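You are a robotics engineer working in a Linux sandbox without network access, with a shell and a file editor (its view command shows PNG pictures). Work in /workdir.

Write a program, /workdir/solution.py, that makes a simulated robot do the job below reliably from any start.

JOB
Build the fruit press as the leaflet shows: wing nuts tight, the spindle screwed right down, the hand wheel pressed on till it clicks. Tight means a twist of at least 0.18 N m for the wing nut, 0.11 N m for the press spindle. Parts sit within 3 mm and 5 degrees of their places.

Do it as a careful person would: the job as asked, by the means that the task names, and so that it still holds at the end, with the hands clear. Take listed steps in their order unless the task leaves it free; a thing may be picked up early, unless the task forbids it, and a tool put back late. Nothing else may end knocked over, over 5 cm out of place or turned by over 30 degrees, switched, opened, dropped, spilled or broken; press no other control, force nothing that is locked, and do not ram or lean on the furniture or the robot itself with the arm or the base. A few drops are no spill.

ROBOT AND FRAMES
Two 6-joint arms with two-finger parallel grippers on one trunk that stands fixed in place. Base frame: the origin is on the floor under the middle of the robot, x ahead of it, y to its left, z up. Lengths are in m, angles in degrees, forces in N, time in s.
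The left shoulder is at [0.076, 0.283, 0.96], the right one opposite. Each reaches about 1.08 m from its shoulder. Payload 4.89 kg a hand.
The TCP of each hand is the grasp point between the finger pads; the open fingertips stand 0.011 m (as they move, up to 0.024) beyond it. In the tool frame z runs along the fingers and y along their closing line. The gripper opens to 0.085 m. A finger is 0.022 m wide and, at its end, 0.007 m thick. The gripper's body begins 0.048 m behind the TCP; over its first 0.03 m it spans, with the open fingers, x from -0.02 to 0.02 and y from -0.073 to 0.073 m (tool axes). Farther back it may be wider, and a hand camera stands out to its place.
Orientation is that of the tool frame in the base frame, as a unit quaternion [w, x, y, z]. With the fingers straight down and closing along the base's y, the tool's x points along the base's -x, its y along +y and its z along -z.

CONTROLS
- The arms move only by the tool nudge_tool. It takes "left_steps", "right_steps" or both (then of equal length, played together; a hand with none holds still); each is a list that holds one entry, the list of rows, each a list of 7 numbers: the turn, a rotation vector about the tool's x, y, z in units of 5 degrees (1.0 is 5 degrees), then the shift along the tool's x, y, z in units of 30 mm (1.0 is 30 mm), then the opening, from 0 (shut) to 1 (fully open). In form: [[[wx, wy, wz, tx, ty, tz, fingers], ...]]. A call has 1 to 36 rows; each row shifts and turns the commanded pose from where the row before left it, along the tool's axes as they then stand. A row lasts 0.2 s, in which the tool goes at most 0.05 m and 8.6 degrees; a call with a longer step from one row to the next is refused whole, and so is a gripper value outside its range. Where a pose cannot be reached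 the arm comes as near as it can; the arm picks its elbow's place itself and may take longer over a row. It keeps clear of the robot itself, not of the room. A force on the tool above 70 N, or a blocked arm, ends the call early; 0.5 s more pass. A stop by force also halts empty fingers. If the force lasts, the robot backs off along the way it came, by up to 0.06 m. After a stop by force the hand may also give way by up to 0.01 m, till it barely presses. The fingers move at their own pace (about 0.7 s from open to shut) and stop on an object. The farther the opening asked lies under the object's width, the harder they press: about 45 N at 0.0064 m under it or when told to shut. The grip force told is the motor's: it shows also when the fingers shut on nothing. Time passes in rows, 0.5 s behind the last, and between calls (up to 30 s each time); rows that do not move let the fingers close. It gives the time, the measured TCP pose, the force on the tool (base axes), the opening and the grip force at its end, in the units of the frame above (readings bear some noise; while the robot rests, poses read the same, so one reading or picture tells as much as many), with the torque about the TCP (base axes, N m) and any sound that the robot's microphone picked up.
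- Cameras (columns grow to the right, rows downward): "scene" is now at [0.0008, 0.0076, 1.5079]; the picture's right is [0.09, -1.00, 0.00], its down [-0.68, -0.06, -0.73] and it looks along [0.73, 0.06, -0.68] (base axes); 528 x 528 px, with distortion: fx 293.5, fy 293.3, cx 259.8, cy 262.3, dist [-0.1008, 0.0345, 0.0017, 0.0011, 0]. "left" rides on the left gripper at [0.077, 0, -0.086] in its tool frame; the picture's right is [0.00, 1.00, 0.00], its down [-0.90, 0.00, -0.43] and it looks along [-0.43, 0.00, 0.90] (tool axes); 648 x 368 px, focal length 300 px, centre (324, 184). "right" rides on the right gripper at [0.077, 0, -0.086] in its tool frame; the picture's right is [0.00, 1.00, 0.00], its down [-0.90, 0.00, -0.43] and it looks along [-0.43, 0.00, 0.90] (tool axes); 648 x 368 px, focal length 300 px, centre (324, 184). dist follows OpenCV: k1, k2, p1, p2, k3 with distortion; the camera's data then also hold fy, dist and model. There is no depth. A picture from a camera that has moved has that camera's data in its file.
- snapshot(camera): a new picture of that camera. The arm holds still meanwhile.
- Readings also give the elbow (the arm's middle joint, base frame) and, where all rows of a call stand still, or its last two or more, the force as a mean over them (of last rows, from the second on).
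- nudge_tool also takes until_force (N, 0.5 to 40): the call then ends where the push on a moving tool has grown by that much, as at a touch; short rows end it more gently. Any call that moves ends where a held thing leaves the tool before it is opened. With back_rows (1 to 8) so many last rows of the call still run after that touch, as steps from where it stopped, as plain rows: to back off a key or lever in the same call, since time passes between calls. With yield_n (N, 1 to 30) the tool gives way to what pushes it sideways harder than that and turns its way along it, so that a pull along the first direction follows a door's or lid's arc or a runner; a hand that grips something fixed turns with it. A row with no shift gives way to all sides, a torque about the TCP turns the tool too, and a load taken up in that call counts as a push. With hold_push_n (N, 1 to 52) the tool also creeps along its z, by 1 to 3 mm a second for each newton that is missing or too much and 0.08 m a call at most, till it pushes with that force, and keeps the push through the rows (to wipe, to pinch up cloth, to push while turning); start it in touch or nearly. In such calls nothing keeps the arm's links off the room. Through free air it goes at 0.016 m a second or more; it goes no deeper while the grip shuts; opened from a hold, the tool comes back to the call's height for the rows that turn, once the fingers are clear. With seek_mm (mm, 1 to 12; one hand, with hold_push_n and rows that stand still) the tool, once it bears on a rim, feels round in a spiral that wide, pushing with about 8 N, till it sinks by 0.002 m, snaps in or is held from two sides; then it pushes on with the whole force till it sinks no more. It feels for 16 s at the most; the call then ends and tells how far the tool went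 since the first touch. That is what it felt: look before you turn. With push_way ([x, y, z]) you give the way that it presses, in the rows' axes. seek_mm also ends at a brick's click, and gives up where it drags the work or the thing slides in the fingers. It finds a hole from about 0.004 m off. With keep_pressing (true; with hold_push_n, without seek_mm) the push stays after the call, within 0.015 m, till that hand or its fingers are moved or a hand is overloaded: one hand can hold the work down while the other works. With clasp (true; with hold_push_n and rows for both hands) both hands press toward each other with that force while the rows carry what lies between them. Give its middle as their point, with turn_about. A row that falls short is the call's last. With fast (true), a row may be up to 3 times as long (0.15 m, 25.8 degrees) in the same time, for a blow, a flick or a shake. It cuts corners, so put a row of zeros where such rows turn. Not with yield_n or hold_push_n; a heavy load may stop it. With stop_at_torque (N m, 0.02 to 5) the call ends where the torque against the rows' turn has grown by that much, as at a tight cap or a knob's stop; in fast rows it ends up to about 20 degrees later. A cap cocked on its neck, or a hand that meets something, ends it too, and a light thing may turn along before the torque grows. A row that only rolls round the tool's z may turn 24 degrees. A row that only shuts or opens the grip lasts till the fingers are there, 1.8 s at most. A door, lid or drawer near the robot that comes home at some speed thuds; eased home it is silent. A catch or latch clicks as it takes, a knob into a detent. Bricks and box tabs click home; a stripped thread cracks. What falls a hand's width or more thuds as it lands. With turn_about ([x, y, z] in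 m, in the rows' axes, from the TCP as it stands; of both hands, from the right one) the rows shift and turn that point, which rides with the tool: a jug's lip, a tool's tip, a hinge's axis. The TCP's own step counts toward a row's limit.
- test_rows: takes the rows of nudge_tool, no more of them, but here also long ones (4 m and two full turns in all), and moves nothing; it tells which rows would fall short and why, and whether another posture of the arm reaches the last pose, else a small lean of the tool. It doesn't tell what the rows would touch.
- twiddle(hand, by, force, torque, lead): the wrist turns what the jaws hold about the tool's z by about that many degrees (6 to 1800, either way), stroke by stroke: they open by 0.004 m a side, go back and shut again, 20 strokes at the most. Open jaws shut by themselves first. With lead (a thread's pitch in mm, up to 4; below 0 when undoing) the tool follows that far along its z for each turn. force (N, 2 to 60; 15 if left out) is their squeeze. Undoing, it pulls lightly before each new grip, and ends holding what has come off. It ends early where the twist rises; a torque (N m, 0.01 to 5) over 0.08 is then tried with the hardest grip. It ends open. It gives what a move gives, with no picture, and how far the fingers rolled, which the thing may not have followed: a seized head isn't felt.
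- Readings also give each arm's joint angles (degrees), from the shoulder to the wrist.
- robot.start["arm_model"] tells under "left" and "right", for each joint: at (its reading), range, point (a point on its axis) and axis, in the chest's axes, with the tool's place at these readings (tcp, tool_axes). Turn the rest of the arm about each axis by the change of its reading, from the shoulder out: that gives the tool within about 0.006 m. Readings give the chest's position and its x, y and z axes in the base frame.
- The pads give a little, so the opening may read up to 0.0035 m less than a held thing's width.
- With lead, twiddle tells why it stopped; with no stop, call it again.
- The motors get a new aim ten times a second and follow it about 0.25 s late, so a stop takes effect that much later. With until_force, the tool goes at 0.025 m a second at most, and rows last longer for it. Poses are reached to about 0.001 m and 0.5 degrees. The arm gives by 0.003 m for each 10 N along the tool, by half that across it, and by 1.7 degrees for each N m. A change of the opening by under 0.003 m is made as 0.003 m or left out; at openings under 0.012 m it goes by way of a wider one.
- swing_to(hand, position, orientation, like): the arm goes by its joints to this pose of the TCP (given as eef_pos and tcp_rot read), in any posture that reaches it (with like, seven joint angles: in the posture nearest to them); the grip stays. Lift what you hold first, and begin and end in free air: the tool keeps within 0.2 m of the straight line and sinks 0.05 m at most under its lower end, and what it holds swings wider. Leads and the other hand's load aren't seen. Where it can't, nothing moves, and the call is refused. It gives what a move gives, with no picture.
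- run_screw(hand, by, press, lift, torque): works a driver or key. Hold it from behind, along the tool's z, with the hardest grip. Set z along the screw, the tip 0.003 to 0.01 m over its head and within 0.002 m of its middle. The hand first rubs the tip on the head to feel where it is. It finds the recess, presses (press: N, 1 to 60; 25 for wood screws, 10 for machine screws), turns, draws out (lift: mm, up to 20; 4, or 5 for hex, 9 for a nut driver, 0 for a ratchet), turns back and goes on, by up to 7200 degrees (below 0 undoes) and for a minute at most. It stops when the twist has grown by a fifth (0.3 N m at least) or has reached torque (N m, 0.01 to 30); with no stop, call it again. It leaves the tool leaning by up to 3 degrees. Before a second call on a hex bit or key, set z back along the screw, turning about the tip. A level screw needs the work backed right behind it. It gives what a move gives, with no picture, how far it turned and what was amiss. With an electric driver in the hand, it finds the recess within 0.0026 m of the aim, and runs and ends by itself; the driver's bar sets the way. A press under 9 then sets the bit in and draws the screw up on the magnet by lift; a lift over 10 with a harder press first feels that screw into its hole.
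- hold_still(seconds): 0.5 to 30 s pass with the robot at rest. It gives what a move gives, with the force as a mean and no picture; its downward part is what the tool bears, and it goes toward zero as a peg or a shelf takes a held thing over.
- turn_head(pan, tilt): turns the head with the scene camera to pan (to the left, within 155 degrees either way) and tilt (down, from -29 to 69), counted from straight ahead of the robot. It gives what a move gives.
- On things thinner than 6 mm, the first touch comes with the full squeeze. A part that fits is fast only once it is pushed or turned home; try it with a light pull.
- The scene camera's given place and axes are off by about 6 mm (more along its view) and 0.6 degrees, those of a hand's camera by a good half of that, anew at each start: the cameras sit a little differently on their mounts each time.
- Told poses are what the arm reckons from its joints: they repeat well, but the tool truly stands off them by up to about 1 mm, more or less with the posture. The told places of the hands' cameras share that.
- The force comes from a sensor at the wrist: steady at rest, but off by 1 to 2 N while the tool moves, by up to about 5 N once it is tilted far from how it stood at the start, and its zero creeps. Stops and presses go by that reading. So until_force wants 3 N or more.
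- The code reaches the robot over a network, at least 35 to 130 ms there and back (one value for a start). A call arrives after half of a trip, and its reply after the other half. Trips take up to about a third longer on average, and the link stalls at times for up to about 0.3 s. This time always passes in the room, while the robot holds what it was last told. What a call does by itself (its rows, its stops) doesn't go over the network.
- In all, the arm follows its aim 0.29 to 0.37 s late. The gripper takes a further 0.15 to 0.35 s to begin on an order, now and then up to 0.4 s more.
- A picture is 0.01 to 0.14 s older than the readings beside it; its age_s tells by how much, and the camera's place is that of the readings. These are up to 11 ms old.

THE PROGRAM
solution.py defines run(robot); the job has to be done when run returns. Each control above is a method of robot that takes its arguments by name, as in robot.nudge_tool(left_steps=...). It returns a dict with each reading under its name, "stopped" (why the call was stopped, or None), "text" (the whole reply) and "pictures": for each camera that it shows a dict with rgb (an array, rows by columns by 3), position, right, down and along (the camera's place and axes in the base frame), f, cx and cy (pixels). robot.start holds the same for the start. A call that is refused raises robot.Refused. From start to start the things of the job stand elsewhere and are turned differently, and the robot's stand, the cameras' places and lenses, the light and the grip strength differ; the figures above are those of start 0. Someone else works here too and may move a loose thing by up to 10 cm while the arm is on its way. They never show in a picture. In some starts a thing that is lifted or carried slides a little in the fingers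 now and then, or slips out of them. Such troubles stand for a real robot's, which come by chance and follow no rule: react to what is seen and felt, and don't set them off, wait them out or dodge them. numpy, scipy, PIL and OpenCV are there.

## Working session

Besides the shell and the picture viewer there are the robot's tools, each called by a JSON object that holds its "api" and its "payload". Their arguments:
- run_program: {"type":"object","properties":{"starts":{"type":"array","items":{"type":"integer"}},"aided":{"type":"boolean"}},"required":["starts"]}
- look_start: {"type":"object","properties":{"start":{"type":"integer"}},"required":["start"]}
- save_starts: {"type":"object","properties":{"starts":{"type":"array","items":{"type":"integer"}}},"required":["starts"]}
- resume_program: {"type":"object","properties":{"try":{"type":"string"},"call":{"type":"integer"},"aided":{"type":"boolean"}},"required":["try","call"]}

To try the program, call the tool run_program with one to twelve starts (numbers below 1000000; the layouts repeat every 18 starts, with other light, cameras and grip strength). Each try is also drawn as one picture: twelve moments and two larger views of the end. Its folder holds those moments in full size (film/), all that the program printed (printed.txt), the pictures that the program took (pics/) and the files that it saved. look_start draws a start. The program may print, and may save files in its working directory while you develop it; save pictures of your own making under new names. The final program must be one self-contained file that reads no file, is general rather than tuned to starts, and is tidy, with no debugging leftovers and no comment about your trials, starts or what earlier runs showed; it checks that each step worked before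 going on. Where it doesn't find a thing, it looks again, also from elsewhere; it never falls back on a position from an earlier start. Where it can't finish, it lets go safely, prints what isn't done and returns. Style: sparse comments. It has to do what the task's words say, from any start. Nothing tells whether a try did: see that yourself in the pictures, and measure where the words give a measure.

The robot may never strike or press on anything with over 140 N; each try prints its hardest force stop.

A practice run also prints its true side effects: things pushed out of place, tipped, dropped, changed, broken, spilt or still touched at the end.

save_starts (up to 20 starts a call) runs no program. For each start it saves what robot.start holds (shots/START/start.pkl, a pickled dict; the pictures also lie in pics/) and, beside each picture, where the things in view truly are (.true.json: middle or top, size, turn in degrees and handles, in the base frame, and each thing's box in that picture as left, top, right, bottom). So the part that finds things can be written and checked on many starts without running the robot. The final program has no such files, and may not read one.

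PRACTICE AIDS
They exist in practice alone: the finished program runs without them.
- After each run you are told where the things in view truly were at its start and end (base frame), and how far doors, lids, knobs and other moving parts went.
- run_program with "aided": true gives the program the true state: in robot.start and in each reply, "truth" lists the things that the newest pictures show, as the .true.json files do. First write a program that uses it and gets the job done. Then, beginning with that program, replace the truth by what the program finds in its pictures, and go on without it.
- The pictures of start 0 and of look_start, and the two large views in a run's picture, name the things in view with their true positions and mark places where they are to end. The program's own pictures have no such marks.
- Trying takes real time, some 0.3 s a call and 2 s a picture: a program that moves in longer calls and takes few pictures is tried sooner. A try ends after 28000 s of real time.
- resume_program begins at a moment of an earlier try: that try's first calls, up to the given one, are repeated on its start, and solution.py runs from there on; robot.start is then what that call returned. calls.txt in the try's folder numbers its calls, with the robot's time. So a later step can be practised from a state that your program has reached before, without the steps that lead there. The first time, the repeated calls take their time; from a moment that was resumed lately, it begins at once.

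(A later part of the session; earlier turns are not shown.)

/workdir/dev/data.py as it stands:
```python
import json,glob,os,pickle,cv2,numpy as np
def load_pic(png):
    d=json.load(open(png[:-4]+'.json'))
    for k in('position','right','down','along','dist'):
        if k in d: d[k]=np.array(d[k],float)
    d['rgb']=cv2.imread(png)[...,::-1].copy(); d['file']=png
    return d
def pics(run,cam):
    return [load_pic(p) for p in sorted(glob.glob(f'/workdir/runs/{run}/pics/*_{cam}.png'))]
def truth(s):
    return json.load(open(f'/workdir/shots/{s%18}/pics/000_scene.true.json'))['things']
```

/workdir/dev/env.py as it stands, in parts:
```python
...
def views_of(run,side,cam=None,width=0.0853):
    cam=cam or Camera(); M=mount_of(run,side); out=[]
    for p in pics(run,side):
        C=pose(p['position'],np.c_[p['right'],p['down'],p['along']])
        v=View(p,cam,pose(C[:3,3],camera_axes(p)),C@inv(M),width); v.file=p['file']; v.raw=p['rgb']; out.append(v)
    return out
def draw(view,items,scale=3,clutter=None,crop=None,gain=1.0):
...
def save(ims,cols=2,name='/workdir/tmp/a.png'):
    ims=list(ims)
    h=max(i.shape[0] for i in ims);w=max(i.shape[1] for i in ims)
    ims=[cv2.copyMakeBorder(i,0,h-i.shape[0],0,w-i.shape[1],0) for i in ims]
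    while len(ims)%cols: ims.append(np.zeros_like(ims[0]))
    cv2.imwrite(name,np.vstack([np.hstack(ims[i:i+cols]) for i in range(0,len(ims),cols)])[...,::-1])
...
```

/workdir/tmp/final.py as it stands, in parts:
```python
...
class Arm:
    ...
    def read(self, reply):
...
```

{"api": "run_program", "payload": {"starts": [100,101,102,103,104,105,106,107,108,109]}}

```text
start 100: the program ran to its end; ended at 2005 s after 806 calls; force stops 0; side effects: none; picture: runs/033_start100/film.png
truly, at the start (base frame, m): press base middle [0.824, 0.181, 0.834], turned -92.0 degrees; oak stave middle [0.767, 0.576, 0.797], turned -87.0 degrees; oak stave middle [0.769, 0.523, 0.797], turned -87.0 degrees; oak stave middle [0.675, 0.579, 0.787], turned 59.0 degrees; oak stave middle [0.948, 0.335, 0.754], turned -23.0 degrees; oak stave middle [1.003, 0.274, 0.787], turned -69.0 degrees; oak stave middle [0.787, 0.668, 0.787], turned 47.0 degrees; oak stave middle [0.69, 0.493, 0.787], turned 27.0 degrees; oak stave middle [0.836, 0.473, 0.797], turned -87.0 degrees; oak stave middle [0.672, 0.259, 0.787], turned 162.0 degrees; oak stave middle [1.007, 0.351, 0.797], turned -52.0 degrees; pulp strainer middle [0.723, -0.041, 0.785], turned -98.0 degrees; top hoop middle [0.932, 0.522, 0.76], turned -87.0 degrees; pressing plate middle [0.703, -0.176, 0.787], turned 13.0 degrees; crossbar middle [0.941, -0.124, 0.776], turned -91.0 degrees; spacer tube middle [0.905, 0.386, 0.802], turned -87.0 degrees
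truly, at the end (base frame, m): press base middle [0.824, 0.181, 0.834], turned -92.0 degrees; oak stave middle [0.888, 0.216, 0.825], turned 124.0 degrees; oak stave middle [0.815, 0.123, 0.825], turned -20.0 degrees; oak stave middle [0.775, 0.183, 0.825], turned -92.0 degrees; oak stave middle [0.788, 0.219, 0.825], turned -128.0 degrees; oak stave middle [0.819, 0.241, 0.825], turned 16.0 degrees; oak stave middle [0.885, 0.143, 0.825], turned -128.0 degrees; oak stave middle [0.785, 0.146, 0.825], turned 124.0 degrees; pulp strainer middle [0.836, 0.181, 0.813], turned -101.0 degrees; top hoop middle [0.837, 0.181, 0.869], turned -135.0 degrees; pressing plate middle [0.836, 0.181, 0.851], turned 40.0 degrees; crossbar middle [0.836, 0.182, 0.911], turned -92.0 degrees; spacer tube middle [0.833, 0.073, 0.844], turned -121.0 degrees; spacer tube middle [0.841, 0.289, 0.844], turned -179.0 degrees; wing nut middle [0.833, 0.073, 0.925], turned -36.0 degrees; wing nut middle [0.84, 0.289, 0.925], turned -86.0 degrees
The press is built.

start 101: the program ran to its end; ended at 1851 s after 767 calls; force stops 0; side effects: none; picture: runs/033_start101/film.png
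truly, at the start (base frame, m): press base middle [0.76, 0.12, 0.834], turned -90.0 degrees; oak stave middle [0.718, 0.522, 0.797], turned -91.0 degrees; oak stave middle [0.718, 0.469, 0.797], turned -91.0 degrees; oak stave middle [0.717, 0.416, 0.797], turned -91.0 degrees; oak stave middle [0.621, 0.136, 0.787], turned 34.0 degrees; oak stave middle [0.624, 0.214, 0.787], turned 13.0 degrees; oak stave middle [0.684, 0.605, 0.787], turned 62.0 degrees; oak stave middle [0.628, 0.395, 0.787], turned -21.0 degrees; oak stave middle [0.782, 0.415, 0.797], turned -91.0 degrees; oak stave middle [0.686, 0.329, 0.797], turned 107.0 degrees; oak stave middle [0.868, 0.285, 0.797], turned 41.0 degrees; pulp strainer middle [0.697, -0.136, 0.785], turned -82.0 degrees; top hoop middle [0.881, 0.459, 0.76], turned -91.0 degrees; pressing plate middle [0.673, -0.277, 0.787], turned -7.0 degrees; crossbar middle [0.89, -0.178, 0.776], turned -82.0 degrees; spacer tube middle [0.846, 0.325, 0.802], turned -91.0 degrees
truly, at the end (base frame, m): press base middle [0.76, 0.12, 0.834], turned -90.0 degrees; oak stave middle [0.723, 0.157, 0.825], turned -126.0 degrees; oak stave middle [0.722, 0.084, 0.825], turned 126.0 degrees; oak stave middle [0.753, 0.061, 0.825], turned 162.0 degrees; oak stave middle [0.823, 0.083, 0.825], turned 54.0 degrees; oak stave middle [0.823, 0.157, 0.825], turned -54.0 degrees; oak stave middle [0.711, 0.12, 0.825], turned -91.0 degrees; oak stave middle [0.754, 0.179, 0.825], turned 18.0 degrees; oak stave middle [0.792, 0.179, 0.825], turned 162.0 degrees; oak stave middle [0.835, 0.12, 0.825], turned -90.0 degrees; pulp strainer middle [0.773, 0.12, 0.813], turned -81.0 degrees; top hoop middle [0.773, 0.12, 0.869], turned -121.0 degrees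; pressing plate middle [0.773, 0.12, 0.851], turned -128.0 degrees; crossbar middle [0.773, 0.119, 0.911], turned -90.0 degrees; spacer tube middle [0.773, 0.013, 0.844], turned -105.0 degrees; spacer tube middle [0.773, 0.228, 0.844], turned -90.0 degrees
Trying again: the fingers met something on their way to the wing nut.
The press is built.

start 102: the program ran to its end; ended at 1798 s after 746 calls; force stops 0; side effects: none; picture: runs/033_start102/film.png
truly, at the start (base frame, m): press base middle [0.771, 0.128, 0.834], turned -87.0 degrees; oak stave middle [0.695, 0.531, 0.797], turned -90.0 degrees; oak stave middle [0.695, 0.478, 0.797], turned -90.0 degrees; oak stave middle [0.801, 0.584, 0.787], turned 20.0 degrees; oak stave middle [0.971, 0.328, 0.787], turned -133.0 degrees; oak stave middle [0.637, 0.316, 0.787], turned 139.0 degrees; oak stave middle [0.745, 0.622, 0.787], turned 157.0 degrees; oak stave middle [0.73, 0.58, 0.787], turned 72.0 degrees; oak stave middle [0.76, 0.425, 0.797], turned -90.0 degrees; oak stave middle [0.627, 0.176, 0.787], turned 111.0 degrees; oak stave middle [0.955, 0.196, 0.787], turned 101.0 degrees; pulp strainer middle [0.682, -0.134, 0.785], turned -90.0 degrees; top hoop middle [0.858, 0.47, 0.76], turned -90.0 degrees; pressing plate middle [0.645, -0.32, 0.787], turned -50.0 degrees; crossbar middle [0.867, -0.204, 0.776], turned -90.0 degrees; spacer tube middle [0.825, 0.335, 0.802], turned -90.0 degrees
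truly, at the end (base frame, m): press base middle [0.771, 0.128, 0.834], turned -87.0 degrees; oak stave middle [0.762, 0.186, 0.825], turned 21.0 degrees; oak stave middle [0.732, 0.162, 0.825], turned 57.0 degrees; oak stave middle [0.835, 0.095, 0.825], turned -123.0 degrees; oak stave middle [0.735, 0.09, 0.825], turned 129.0 degrees; oak stave middle [0.767, 0.068, 0.825], turned -15.0 degrees; oak stave middle [0.832, 0.167, 0.825], turned 129.0 degrees; oak stave middle [0.845, 0.131, 0.825], turned 92.0 degrees; oak stave middle [0.721, 0.125, 0.825], turned -87.0 degrees; pulp strainer middle [0.783, 0.128, 0.813], turned -88.0 degrees; top hoop middle [0.783, 0.129, 0.869], turned -117.0 degrees; pressing plate middle [0.784, 0.128, 0.851], turned 177.0 degrees; crossbar middle [0.783, 0.128, 0.911], turned -87.0 degrees; spacer tube middle [0.788, 0.021, 0.844], turned -103.0 degrees; spacer tube middle [0.778, 0.237, 0.844], turned -88.0 degrees; wing nut middle [0.778, 0.236, 0.925], turned 164.0 degrees
The press is built.

start 103: the program ran to its end; ended at 1968 s after 818 calls; force stops 0; side effects: none; picture: runs/033_start103/film.png
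truly, at the start (base frame, m): press base middle [0.821, 0.086, 0.834], turned -85.0 degrees; oak stave middle [0.745, 0.481, 0.797], turned -90.0 degrees; oak stave middle [0.745, 0.428, 0.797], turned -90.0 degrees; oak stave middle [0.819, 0.546, 0.787], turned -122.0 degrees; oak stave middle [0.839, 0.312, 0.797], turned -104.0 degrees; oak stave middle [0.678, 0.189, 0.787], turned -94.0 degrees; oak stave middle [0.688, 0.373, 0.787], turned -47.0 degrees; oak stave middle [0.67, 0.535, 0.787], turned -121.0 degrees; oak stave middle [0.81, 0.375, 0.797], turned -90.0 degrees; oak stave middle [1.031, 0.123, 0.787], turned 29.0 degrees; oak stave middle [0.895, 0.316, 0.797], turned -11.0 degrees; pulp strainer middle [0.696, -0.196, 0.785], turned 88.0 degrees; top hoop middle [0.908, 0.42, 0.76], turned -90.0 degrees; pressing plate middle [0.725, -0.396, 0.784], turned -97.0 degrees; crossbar middle [0.929, -0.237, 0.776], turned -89.0 degrees; spacer tube middle [0.875, 0.285, 0.802], turned -90.0 degrees
truly, at the end (base frame, m): press base middle [0.823, 0.088, 0.834], turned -84.0 degrees; oak stave middle [0.821, 0.028, 0.825], turned 168.0 degrees; oak stave middle [0.81, 0.146, 0.825], turned -156.0 degrees; oak stave middle [0.897, 0.095, 0.825], turned -84.0 degrees; oak stave middle [0.888, 0.057, 0.825], turned -120.0 degrees; oak stave middle [0.788, 0.048, 0.825], turned 131.0 degrees; oak stave middle [0.882, 0.13, 0.825], turned 132.0 degrees; oak stave middle [0.774, 0.084, 0.825], turned -85.0 degrees; oak stave middle [0.782, 0.12, 0.825], turned 60.0 degrees; pulp strainer middle [0.834, 0.089, 0.813], turned 95.0 degrees; top hoop middle [0.836, 0.089, 0.869], turned -115.0 degrees; pressing plate middle [0.834, 0.088, 0.851],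 turned 14.0 degrees; crossbar middle [0.835, 0.09, 0.911], turned -85.0 degrees; spacer tube middle [0.845, -0.018, 0.844], turned -25.0 degrees; spacer tube middle [0.825, 0.196, 0.844], turned -99.0 degrees; wing nut middle [0.846, -0.018, 0.925], turned -179.0 degrees
Trying again: the hoop is not where it was.
The press is built.

start 104: the program ran to its end; ended at 2402 s after 979 calls; force stops 0; side effects: none; picture: runs/033_start104/film.png
truly, at the start (base frame, m): press base middle [0.81, 0.17, 0.834], turned -90.0 degrees; oak stave middle [0.756, 0.576, 0.797], turned -90.0 degrees; oak stave middle [0.756, 0.524, 0.797], turned -90.0 degrees; oak stave middle [0.81, 0.673, 0.787], turned 22.0 degrees; oak stave middle [0.686, 0.332, 0.787], turned 175.0 degrees; oak stave middle [0.671, 0.415, 0.787], turned -151.0 degrees; oak stave middle [0.714, 0.578, 0.752], turned 7.0 degrees; oak stave middle [0.887, 0.62, 0.787], turned -175.0 degrees; oak stave middle [0.821, 0.47, 0.797], turned -90.0 degrees; oak stave middle [1.046, 0.409, 0.762], turned 91.0 degrees; oak stave middle [0.67, 0.238, 0.787], turned -179.0 degrees; pulp strainer middle [0.749, -0.082, 0.785], turned -94.0 degrees; top hoop middle [0.919, 0.514, 0.76], turned -90.0 degrees; pressing plate middle [0.709, -0.324, 0.782], turned 38.0 degrees; crossbar middle [0.928, -0.166, 0.776], turned -94.0 degrees; spacer tube middle [0.885, 0.38, 0.802], turned -90.0 degrees
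truly, at the end (base frame, m): press base middle [0.81, 0.17, 0.834], turned -90.0 degrees; oak stave middle [0.804, 0.111, 0.825], turned 162.0 degrees; oak stave middle [0.841, 0.229, 0.825], turned 162.0 degrees; oak stave middle [0.773, 0.134, 0.825], turned -54.0 degrees; oak stave middle [0.873, 0.133, 0.825], turned -126.0 degrees; oak stave middle [0.761, 0.17, 0.825], turned -90.0 degrees; oak stave middle [0.804, 0.229, 0.825], turned -162.0 degrees; oak stave middle [0.873, 0.206, 0.825], turned 126.0 degrees; oak stave middle [0.773, 0.206, 0.825], turned -126.0 degrees; pulp strainer middle [0.822, 0.17, 0.813], turned -93.0 degrees; top hoop middle [0.823, 0.169, 0.869], turned -105.0 degrees; pressing plate middle [0.824, 0.171, 0.851], turned -7.0 degrees; crossbar middle [0.823, 0.169, 0.911], turned -90.0 degrees; spacer tube middle [0.823, 0.062, 0.844], turned -105.0 degrees; spacer tube middle [0.823, 0.279, 0.844], turned -90.0 degrees; wing nut middle [0.823, 0.062, 0.925], turned 148.0 degrees
Trying again: the stave slipped.
Trying again: the wing nut is not where it was.
Trying again: the wing nut was not gripped.
The press is built.

start 105: the program ran to its end; ended at 2093 s after 869 calls; force stops 0; side effects: none; picture: runs/033_start105/film.png
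truly, at the start (base frame, m): press base middle [0.808, 0.114, 0.834], turned -77.0 degrees; oak stave middle [0.745, 0.531, 0.797], turned -90.0 degrees; oak stave middle [0.745, 0.478, 0.797], turned -90.0 degrees; oak stave middle [0.714, 0.394, 0.797], turned -19.0 degrees; oak stave middle [0.679, 0.329, 0.787], turned -49.0 degrees; oak stave middle [0.917, 0.302, 0.797], turned -177.0 degrees; oak stave middle [0.858, 0.579, 0.787], turned 137.0 degrees; oak stave middle [0.688, 0.502, 0.787], turned 122.0 degrees; oak stave middle [0.81, 0.425, 0.797], turned -90.0 degrees; oak stave middle [1.013, 0.181, 0.787], turned -87.0 degrees; oak stave middle [1.025, 0.359, 0.787], turned 93.0 degrees; pulp strainer middle [0.75, -0.125, 0.785], turned -93.0 degrees; top hoop middle [0.908, 0.47, 0.76], turned -90.0 degrees; pressing plate middle [0.704, -0.347, 0.784], turned 71.0 degrees; crossbar middle [0.931, -0.206, 0.776], turned -93.0 degrees; spacer tube middle [0.875, 0.335, 0.802], turned -90.0 degrees
truly, at the end (base frame, m): press base middle [0.808, 0.114, 0.834], turned -77.0 degrees; oak stave middle [0.815, 0.055, 0.825], turned 175.0 degrees; oak stave middle [0.861, 0.163, 0.825], turned -41.0 degrees; oak stave middle [0.78, 0.069, 0.825], turned -41.0 degrees; oak stave middle [0.881, 0.131, 0.825], turned 103.0 degrees; oak stave middle [0.788, 0.169, 0.825], turned -149.0 degrees; oak stave middle [0.763, 0.14, 0.825], turned 67.0 degrees; oak stave middle [0.76, 0.102, 0.825], turned 103.0 degrees; pulp strainer middle [0.821, 0.116, 0.813], turned -81.0 degrees; top hoop middle [0.82, 0.116, 0.869], turned -107.0 degrees; pressing plate middle [0.819, 0.116, 0.851], turned 174.0 degrees; crossbar middle [0.82, 0.116, 0.911], turned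 -77.0 degrees; spacer tube middle [0.845, 0.012, 0.844], turned 43.0 degrees; spacer tube middle [0.796, 0.221, 0.844], turned -112.0 degrees; wing nut middle [0.845, 0.011, 0.925], turned -127.0 degrees; wing nut middle [0.796, 0.222, 0.925], turned -19.0 degrees
Trying again: the stave is not where it was.
The press is built.

start 106: the program ran to its end; ended at 2295 s after 909 calls; force stops 0; side effects: none; picture: runs/033_start106/film.png
truly, at the start (base frame, m): press base middle [0.774, 0.177, 0.834], turned -90.0 degrees; oak stave middle [0.745, 0.581, 0.797], turned -90.0 degrees; oak stave middle [0.745, 0.528, 0.797], turned -90.0 degrees; oak stave middle [0.675, 0.571, 0.787], turned 95.0 degrees; oak stave middle [1.001, 0.298, 0.787], turned -101.0 degrees; oak stave middle [0.971, 0.301, 0.787], turned 99.0 degrees; oak stave middle [0.72, 0.529, 0.797], turned 89.0 degrees; oak stave middle [0.795, 0.62, 0.787], turned -176.0 degrees; oak stave middle [0.81, 0.475, 0.797], turned -90.0 degrees; oak stave middle [0.86, 0.293, 0.745], turned -141.0 degrees; oak stave middle [0.981, 0.42, 0.797], turned -2.0 degrees; pulp strainer middle [0.691, -0.081, 0.785], turned 48.0 degrees; top hoop middle [0.908, 0.52, 0.76], turned -90.0 degrees; pressing plate middle [0.729, -0.235, 0.787], turned 6.0 degrees; crossbar middle [0.936, -0.143, 0.776], turned -82.0 degrees; spacer tube middle [0.875, 0.385, 0.802], turned -90.0 degrees
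truly, at the end (base frame, m): press base middle [0.773, 0.177, 0.834], turned -90.0 degrees; oak stave middle [0.836, 0.141, 0.825], turned -126.0 degrees; oak stave middle [0.736, 0.14, 0.825], turned -54.0 degrees; oak stave middle [0.836, 0.213, 0.825], turned -54.0 degrees; oak stave middle [0.766, 0.235, 0.825], turned -162.0 degrees; oak stave middle [0.767, 0.117, 0.825], turned -18.0 degrees; oak stave middle [0.736, 0.213, 0.825], turned 54.0 degrees; oak stave middle [0.724, 0.176, 0.825], turned -90.0 degrees; oak stave middle [0.805, 0.236, 0.825], turned -18.0 degrees; pulp strainer middle [0.785, 0.177, 0.813], turned 47.0 degrees; top hoop middle [0.786, 0.177, 0.869], turned -105.0 degrees; pressing plate middle [0.785, 0.177, 0.851], turned -86.0 degrees; crossbar middle [0.786, 0.176, 0.911], turned -90.0 degrees; spacer tube middle [0.787, 0.069, 0.844], turned -105.0 degrees; spacer tube middle [0.785, 0.284, 0.844], turned -89.0 degrees; wing nut middle [0.785, 0.285, 0.925], turned 153.0 degrees
Trying again: the plate slipped.
The press is built.

start 107: the program ran to its end; ended at 503 s after 201 calls; force stops 0; side effects: none; picture: runs/033_start107/film.png
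truly, at the start (base frame, m): press base middle [0.759, 0.063, 0.834], turned -93.0 degrees; oak stave middle [0.695, 0.481, 0.797], turned -90.0 degrees; oak stave middle [0.695, 0.428, 0.797], turned -90.0 degrees; oak stave middle [0.676, 0.548, 0.787], turned -103.0 degrees; oak stave middle [0.869, 0.174, 0.745], turned 21.0 degrees; oak stave middle [0.957, 0.229, 0.787], turned -19.0 degrees; oak stave middle [0.615, 0.381, 0.787], turned -104.0 degrees; oak stave middle [0.626, 0.526, 0.787], turned -89.0 degrees; oak stave middle [0.76, 0.375, 0.797], turned -90.0 degrees; oak stave middle [0.76, 0.248, 0.797], turned 91.0 degrees; oak stave middle [0.946, 0.126, 0.787], turned 94.0 degrees; pulp strainer middle [0.648, -0.162, 0.785], turned -166.0 degrees; top hoop middle [0.858, 0.42, 0.76], turned -90.0 degrees; pressing plate middle [0.646, -0.294, 0.787], turned -174.0 degrees; crossbar middle [0.878, -0.245, 0.776], turned -95.0 degrees; spacer tube middle [0.825, 0.285, 0.802], turned -90.0 degrees
truly, at the end (base frame, m): press base middle [0.759, 0.063, 0.834], turned -93.0 degrees; oak stave middle [0.695, 0.481, 0.797], turned -90.0 degrees; oak stave middle [0.695, 0.428, 0.797], turned -90.0 degrees; oak stave middle [0.676, 0.548, 0.787], turned -103.0 degrees; oak stave middle [0.869, 0.174, 0.745], turned 21.0 degrees; oak stave middle [0.957, 0.229, 0.787], turned -19.0 degrees; oak stave middle [0.615, 0.381, 0.787], turned -104.0 degrees; oak stave middle [0.626, 0.526, 0.787], turned -89.0 degrees; oak stave middle [0.76, 0.375, 0.797], turned -90.0 degrees; oak stave middle [0.76, 0.248, 0.797], turned 91.0 degrees; oak stave middle [0.946, 0.126, 0.787], turned 94.0 degrees; pulp strainer middle [0.648, -0.162, 0.785], turned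 -166.0 degrees; top hoop middle [0.858, 0.42, 0.76], turned -90.0 degrees; pressing plate middle [0.646, -0.294, 0.787], turned -174.0 degrees; crossbar middle [0.878, -0.245, 0.776], turned -95.0 degrees; spacer tube middle [0.825, 0.285, 0.802], turned -90.0 degrees
Stopped: the base was not seen clearly.
Not done: strainer, stave, stave, stave, stave, stave, stave, stave, stave, stave, stave, plate, hoop, spacer tube, spacer tube, crossbar, wing nut, wing nut, spindle, hand wheel

start 108: the program ran to its end; ended at 1951 s after 773 calls; force stops 0; side effects: none; picture: runs/033_start108/film.png
truly, at the start (base frame, m): press base middle [0.836, 0.062, 0.834], turned -91.0 degrees; oak stave middle [0.781, 0.48, 0.797], turned -97.0 degrees; oak stave middle [0.774, 0.427, 0.797], turned -97.0 degrees; oak stave middle [0.791, 0.556, 0.787], turned -167.0 degrees; oak stave middle [0.729, 0.17, 0.756], turned -110.0 degrees; oak stave middle [0.706, 0.251, 0.787], turned -67.0 degrees; oak stave middle [0.67, 0.515, 0.787], turned 159.0 degrees; oak stave middle [0.729, 0.562, 0.787], turned 48.0 degrees; oak stave middle [0.832, 0.366, 0.797], turned -97.0 degrees; oak stave middle [0.677, 0.308, 0.787], turned 12.0 degrees; oak stave middle [0.833, 0.231, 0.797], turned -121.0 degrees; pulp strainer middle [0.73, -0.165, 0.785], turned 54.0 degrees; top hoop middle [0.935, 0.398, 0.76], turned -97.0 degrees; pressing plate middle [0.747, -0.31, 0.787], turned -175.0 degrees; crossbar middle [0.932, -0.219, 0.776], turned -88.0 degrees; spacer tube middle [0.884, 0.269, 0.802], turned -97.0 degrees
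truly, at the end (base frame, m): press base middle [0.836, 0.062, 0.834], turned -91.0 degrees; oak stave middle [0.829, 0.003, 0.825], turned 161.0 degrees; oak stave middle [0.868, 0.121, 0.825], turned 161.0 degrees; oak stave middle [0.798, 0.026, 0.825], turned 125.0 degrees; oak stave middle [0.787, 0.063, 0.825], turned 90.0 degrees; oak stave middle [0.83, 0.121, 0.825], turned -162.0 degrees; oak stave middle [0.799, 0.099, 0.825], turned 53.0 degrees; oak stave middle [0.899, 0.098, 0.825], turned -55.0 degrees; oak stave middle [0.867, 0.003, 0.825], turned -163.0 degrees; oak stave middle [0.91, 0.061, 0.825], turned -91.0 degrees; pulp strainer middle [0.848, 0.062, 0.813], turned 69.0 degrees; top hoop middle [0.849, 0.061, 0.869], turned -128.0 degrees; pressing plate middle [0.848, 0.062, 0.851], turned 50.0 degrees; crossbar middle [0.848, 0.062, 0.911], turned -91.0 degrees; spacer tube middle [0.848, -0.046, 0.844], turned -38.0 degrees; spacer tube middle [0.85, 0.17, 0.844], turned -115.0 degrees
The press is built.

start 109: the program ran to its end; ended at 1987 s after 849 calls; force stops 0; side effects: none; picture: runs/033_start109/film.png
truly, at the start (base frame, m): press base middle [0.76, 0.22, 0.834], turned -90.0 degrees; oak stave middle [0.714, 0.619, 0.797], turned -91.0 degrees; oak stave middle [0.713, 0.566, 0.797], turned -91.0 degrees; oak stave middle [0.745, 0.535, 0.797], turned -59.0 degrees; oak stave middle [0.659, 0.436, 0.787], turned -138.0 degrees; oak stave middle [0.689, 0.324, 0.745], turned 9.0 degrees; oak stave middle [0.839, 0.696, 0.787], turned -16.0 degrees; oak stave middle [0.615, 0.526, 0.745], turned -64.0 degrees; oak stave middle [0.777, 0.512, 0.797], turned -91.0 degrees; oak stave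 middle [0.618, 0.331, 0.787], turned 32.0 degrees; oak stave middle [0.619, 0.255, 0.787], turned 159.0 degrees; pulp strainer middle [0.705, -0.041, 0.785], turned -88.0 degrees; top hoop middle [0.876, 0.555, 0.76], turned -91.0 degrees; pressing plate middle [0.683, -0.263, 0.785], turned 15.0 degrees; crossbar middle [0.892, -0.104, 0.776], turned -88.0 degrees; spacer tube middle [0.841, 0.421, 0.802], turned -91.0 degrees
truly, at the end (base frame, m): press base middle [0.76, 0.22, 0.834], turned -90.0 degrees; oak stave middle [0.754, 0.279, 0.825], turned -162.0 degrees; oak stave middle [0.753, 0.161, 0.825], turned 162.0 degrees; oak stave middle [0.823, 0.256, 0.825], turned 126.0 degrees; oak stave middle [0.723, 0.256, 0.825], turned -126.0 degrees; oak stave middle [0.723, 0.183, 0.825], turned -53.0 degrees; oak stave middle [0.711, 0.22, 0.825], turned -90.0 degrees; oak stave middle [0.792, 0.279, 0.825], turned 162.0 degrees; oak stave middle [0.823, 0.183, 0.825], turned 54.0 degrees; pulp strainer middle [0.773, 0.22, 0.813], turned -87.0 degrees; top hoop middle [0.773, 0.22, 0.869], turned -106.0 degrees; pressing plate middle [0.773, 0.22, 0.851], turned -75.0 degrees; crossbar middle [0.772, 0.22, 0.911], turned -90.0 degrees; spacer tube middle [0.773, 0.113, 0.844], turned -127.0 degrees; spacer tube middle [0.773, 0.328, 0.844], turned -111.0 degrees; wing nut middle [0.773, 0.328, 0.925], turned -20.0 degrees
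The press is built.
```

```bash
cd /workdir; ls runs/033_start107 runs/033_start107/film; ls runs/033_start107/pics | wc -l; ls runs/033_start107/pics | head -40 | tr '\n' ' '
cat > tmp/c1.py <<'E'
exec(open('/workdir/dev/env.py').read())
run='033_start107'
for side in ('left','right'):
    V=views_of(run,side); print(side,len(V),[v.file.split('/')[-1][:3] for v in V][:20])
V=views_of(run,'left'); save([draw(v,[],.66) for v in V[1:10]],3)
E
python tmp/c1.py
```

```text
runs/033_start107:
calls.txt
film
film.png
pics
printed.txt
solution.py

runs/033_start107/film:
00_0s.png
01_30s.png
02_57s.png
03_91s.png
04_115s.png
05_149s.png
06_179s.png
07_232s.png
08_282s.png
09_357s.png
10_418s.png
11_503s.png
166
000_left.json 000_left.png 000_right.json 000_right.png 000_scene.json 000_scene.png 006_left.json 006_left.png 008_left.json 008_left.png 011_left.json 011_left.png 013_left.json 013_left.png 016_left.json 016_left.png 018_left.json 018_left.png 022_left.json 022_left.png 025_left.json 025_left.png 032_left.json 032_left.png 034_left.json 034_left.png 037_left.json 037_left.png 039_left.json 039_left.png 042_left.json 042_left.png 044_left.json 044_left.png 048_left.json 048_left.png 051_left.json 051_left.png 058_left.json 058_left.png left 81 ['000', '006', '008', '011', '013', '016', '018', '022', '025', '032', '034', '037', '039', '042', '044', '048', '051', '058', '060', '062']
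right 1 ['000']
```

View /workdir/tmp/a.png

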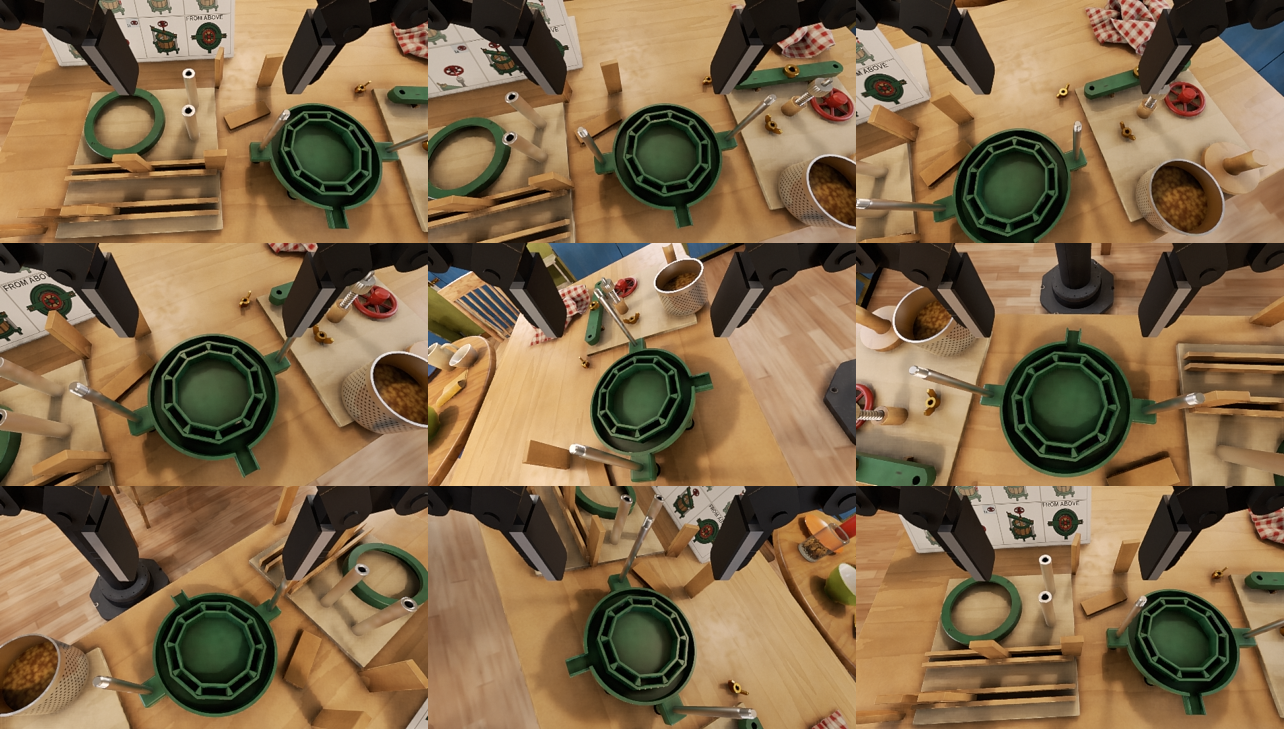

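```bash
cd /workdir; ls runs | tail -15; cmp solution.py runs/033_start107/solution.py && echo same; cat dev/env.py; cat tmp/c1.py
```

```text
032_start22
032_start27
032_start28
032_start29
032_start34
033_start100
033_start101
033_start102
033_start103
033_start104
033_start105
033_start106
033_start107
033_start108
033_start109
same
import sys,glob,time
sys.path.insert(0,'/workdir/dev')
from data import *
def log(*a): pass
def versus(*a): pass
def diff(A,B): return f'{((B[:3,3]-A[:3,3])*1000).round(2)} {np.degrees(rotvec(B[:3,:3]@A[:3,:3].T)).round(2)}'
for _f in sorted(glob.glob('/workdir/src/*.py')):
    exec(compile(open(_f).read(),_f,'exec'),globals())
np.set_printoptions(precision=4,suppress=True,linewidth=170)
_DOWN=np.diag([-1.,1.,-1.])
def mount_of(run,side):
    p=load_pic(f'/workdir/runs/{run}/pics/000_{side}.png'); s=int(run.split('start')[1])
    try:
        d=pickle.load(open(f'/workdir/shots/{s}/start.pkl','rb')); q=d[side+'_tcp_rot']
        tool=pose(d[side+'_eef_pos'],Rotation.from_quat([*q[1:],q[0]]).as_matrix())
        return inv(tool)@pose(p['position'],np.c_[p['right'],p['down'],p['along']])
    except FileNotFoundError:
        return pose([0.077,0,-0.086],np.array([[0,1,0],[-0.9035,0,-0.4286],[-0.4286,0,0.9035]]).T)
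def views_of(run,side,cam=None,width=0.0853):
    cam=cam or Camera(); M=mount_of(run,side); out=[]
    for p in pics(run,side):
        C=pose(p['position'],np.c_[p['right'],p['down'],p['along']])
        v=View(p,cam,pose(C[:3,3],camera_axes(p)),C@inv(M),width); v.file=p['file']; v.raw=p['rgb']; out.append(v)
    return out
def draw(view,items,scale=3,clutter=None,crop=None,gain=1.0):
    im=cv2.resize(np.clip(view.raw*gain,0,255).astype('u1'),None,fx=scale,fy=scale,interpolation=cv2.INTER_CUBIC)
    cols=[(255,255,0),(0,255,255),(255,0,255),(255,60,60),(60,60,255),(0,255,0)]
    for k,(shape,T) in enumerate(items):
        rows=shape.samples(apply(inv(T),view.T[:3,3])); pts=apply(T,rows[:,:3])
        pts=pts[view.sees(pts,clutter or Solids())]
        for u in (view.project(pts)+0.5)*scale-0.5:
            cv2.circle(im,(int(u[0]*16),int(u[1]*16)),12,cols[k%6],-1,cv2.LINE_AA,4)
    if crop is not None:
        c=(view.project(np.array(crop[0],float))*scale).astype(int); h=int(crop[1]*scale)
        im=cv2.copyMakeBorder(im,h,h,h,h,0); c=np.clip(c,0,view.size*scale).astype(int)
        im=im[c[1]:c[1]+2*h,c[0]:c[0]+2*h]
    return np.ascontiguousarray(im[::-1,::-1])
def save(ims,cols=2,name='/workdir/tmp/a.png'):
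    ims=list(ims)
    h=max(i.shape[0] for i in ims);w=max(i.shape[1] for i in ims)
    ims=[cv2.copyMakeBorder(i,0,h-i.shape[0],0,w-i.shape[1],0) for i in ims]
    while len(ims)%cols: ims.append(np.zeros_like(ims[0]))
    cv2.imwrite(name,np.vstack([np.hstack(ims[i:i+cols]) for i in range(0,len(ims),cols)])[...,::-1])
def learn(make,params,T,views,free=None,sigma=(5,5,5,1,1,5),reaches=(3,2,2,1.5),clutter=None,camera=None):
    """joint fit of shape parameters (mm) and pose"""
    params=dict(params); free=free or list(params); clutter=clutter or Solids(); p0=dict(params)
    for reach in reaches:
        S=make(**params); T=fit(S,T,views,sigma,clutter,(reach,),camera=camera).T
        hide=Solids.hide
        def allrows(sh,eye):
            Solids.hide=lambda s,e,p,slack=0:np.zeros(len(p),bool)
            r=sh.samples(eye); Solids.hide=hide; return r
        D=[make(**{**params,k:params[k]+0.002}) for k in free]
        J=[];R=[];W=[]
        for v in views:
            m=v.match(S,T,reach,clutter)
            if m is None: continue
            pts,n,off,w,_=m; g=v.slopes(pts,n); eye=apply(inv(T),v.T[:3,3])
            A=apply(T,allrows(S,eye)[:,:3])
            from scipy.spatial import cKDTree
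            idx=cKDTree(A).query(pts)[1]
            cols=[]
            for d in D:
                B=apply(T,allrows(d,eye)[:,:3])
                cols.append(((B[idx]-A[idx])*g).sum(1)/0.002 if len(B)==len(A) else np.zeros(len(pts)))
            C=v.T
            extra=[-g@C[:3,:3]*MM,-np.cross(pts-C[:3,3],g)@C[:3,:3]*np.radians(1)] if camera else []
            J.append(np.c_[np.array(cols).T,g*MM,np.cross(pts-T[:3,3],g)*np.radians(1),*extra]);R.append(off);W.append(w)
        J=np.vstack(J);R=np.concatenate(R);W=np.concatenate(W)
        pr=np.r_[np.full(len(free),1/4.),1/np.array(sigma,float)**2,[1/9]*3*bool(camera),[1/.12]*3*bool(camera)]; st=np.zeros(J.shape[1])
        for sc in np.geomspace(reach,0.5,6):
            w=W/(1+((R-J@st)/sc)**2)**2; st=np.linalg.solve(J.T@(J*w[:,None])+np.diag(pr),J.T@(w*R))
        for k,d in zip(free,st): params[k]+=d
        n=len(free); T=pose(T[:3,3]+st[n:n+3]*MM,from_rotvec(np.radians(st[n+3:n+6]))@T[:3,:3])
        if camera: camera.fix=camera.fix@pose(st[n+6:n+9]*MM,from_rotvec(np.radians(st[n+9:])))
    f=fit(make(**params),T,views,sigma,clutter,(2,))
    return {k:round(float(v),2) for k,v in params.items()},f
def show(T): return f'{T[:3,3]*1000} yaw {heading(T[:3,0]):.2f} tilt {angle(T[:3,2],Z):.2f}'
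def ray_hit(v,uv,z):
    d=v.T[:3,:3]@np.r_[(np.array(uv,float)-v.centre)/v.f,1]; c=v.T[:3,3]; return c+d*(z-c[2])/d[2]
def triangulate(obs):
    A=np.zeros((3,3));b=np.zeros(3)
    for v,uv in obs:
        d=unit(v.T[:3,:3]@np.r_[(np.array(uv,float)-v.centre)/v.f,1]); M=np.eye(3)-np.outer(d,d); A+=M; b+=M@v.T[:3,3]
    return np.linalg.solve(A,b)
def plane(v,o,ex,ey,w,h,res=0.1,gain=1.0,step=5):
    """picture on the plane o + x ex + y ey, x in w, y in h (mm), with a grid"""
    xs=np.arange(w[0],w[1],res); ys=np.arange(h[1],h[0],-res)
    Pp=np.array(o)+(xs[None,:,None]*np.array(ex)+ys[:,None,None]*np.array(ey))*MM
    im=np.clip(cv2.remap(v.raw,v.project(Pp).astype('f4'),None,cv2.INTER_CUBIC)*gain,0,255).astype('u1')
    for gx in range(int(np.ceil(w[0]/step))*step,int(w[1]),step):
        for gy in range(int(np.ceil(h[0]/step))*step,int(h[1]),step):
            cv2.circle(im,(int((gx-w[0])/res),int((h[1]-gy)/res)),1,(0,255,255) if gx%10 or gy%10 else (255,0,255),-1)
    for gy in range(int(np.ceil(h[0]/10))*10,int(h[1]),10): cv2.putText(im,str(gy),(0,int((h[1]-gy)/res)+4),0,0.4,(255,255,0),1)
    for gx in range(int(np.ceil(w[0]/10))*10,int(w[1]),10): cv2.putText(im,str(gx),(int((gx-w[0])/res)-8,12),0,0.4,(255,255,0),1)
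    return im
def side(v,o,w,h,res=0.1,gain=1.0):
    d=unit((np.array(o)-v.T[:3,3])*[1,1,0]); return plane(v,o,np.cross(d,Z),Z,(-w,w),h,res,gain)
def flip(uv,s=1): return (647-uv[0]/s,367-uv[1]/s)
def true_pose(t):
    """pose in my part frame (upright things only)"""
    return np.array(t['centre'])
def survey(s,side):
    V=views_of(f'004_start{s}',side); cam=V[0].camera
    b=[t for t in truth(s) if t['name']=='press base'][0]; R=turn(Z,b['yaw']+90)
    T=pose(np.r_[b['centre'][:2],.74]+R@[.0125,0,0],R)
    F=fit(BASE.shape,T,V[1:],(5,5,2,.01,.01,3),camera=cam,reaches=(10,8,5,3,2,2))
    return V,F
class FakeRobot:
    Refused=Exception
    def __init__(self,s=0): self.start=pickle.load(open(f'/workdir/shots/{s}/start.pkl','rb'))
PARTS={p.name:p for p in list(COUNTS)+[BASE]}
def recorded(run):
    """views by call number, with .meta"""
    run=glob.glob(f'/workdir/runs/{run}*')[0]; metas=[]
    with open(run+'/views.pkl','rb') as f:
        while True:
            try: metas.append(pickle.load(f))
            except EOFError: break
    out={}
    for side in('left','right'):
        m=[x for x in metas if x['side']==side]
        if not m: continue
        files=sorted(glob.glob(f'{run}/pics/*_{side}.png'),key=lambda f:int(f.split('/')[-1].split('_')[0]))[-len(m):]
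        for x,f in zip(m,files): x['file']=f; x['fix_last']=m[-1]['fix']; out[x['call']]=x
    class Lazy(dict):
        def __getitem__(s,k):
            x=dict.__getitem__(s,k); cam=Camera(); cam.fix=x['fix_last']; p=load_pic(x['file'])
            v=View(p,cam,x['told'],x['tool'],x['width']); v.raw=p['rgb']; v.meta=x
            v.things=[Thing(PARTS[n],T) for n,T,b in x['things']]
            return v
    return Lazy(sorted(out.items()))
def offline(state,s=0):
    d=pickle.load(open(state,'rb')); c=Job(FakeRobot(s)); c.unseen=0.12; c.surveyed=True
    for n,T,b,sc in d['things']:
        t=Thing(PARTS[n],T,sc); t.built=b; c.things.append(t)
        if n=='base': c.base=t
    for a,e in zip(c.arms,d['arms']):
        a.camera.fix=e['fix']; a.mount=e['mount']; a.aim=e['aim']; a.base=e['base']
    return c
def tshow(T): return f'[{T[0,3]*1000:.0f} {T[1,3]*1000:.0f} {T[2,3]*1000:.0f}] y{heading(T[:3,0]):.0f} t{angle(T[:3,2],-Z):.0f}'
def pshow(m): return m and f'{m.arm.side} {m.cost:.2f} w{m.grip.width*1000:.0f} {tshow(m.source@m.grip.T)} -> {tshow(m.target@m.grip.T)}'
exec(open('/workdir/dev/env.py').read())
run='033_start107'
for side in ('left','right'):
    V=views_of(run,side); print(side,len(V),[v.file.split('/')[-1][:3] for v in V][:20])
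V=views_of(run,'left'); save([draw(v,[],.66) for v in V[1:10]],3)
```

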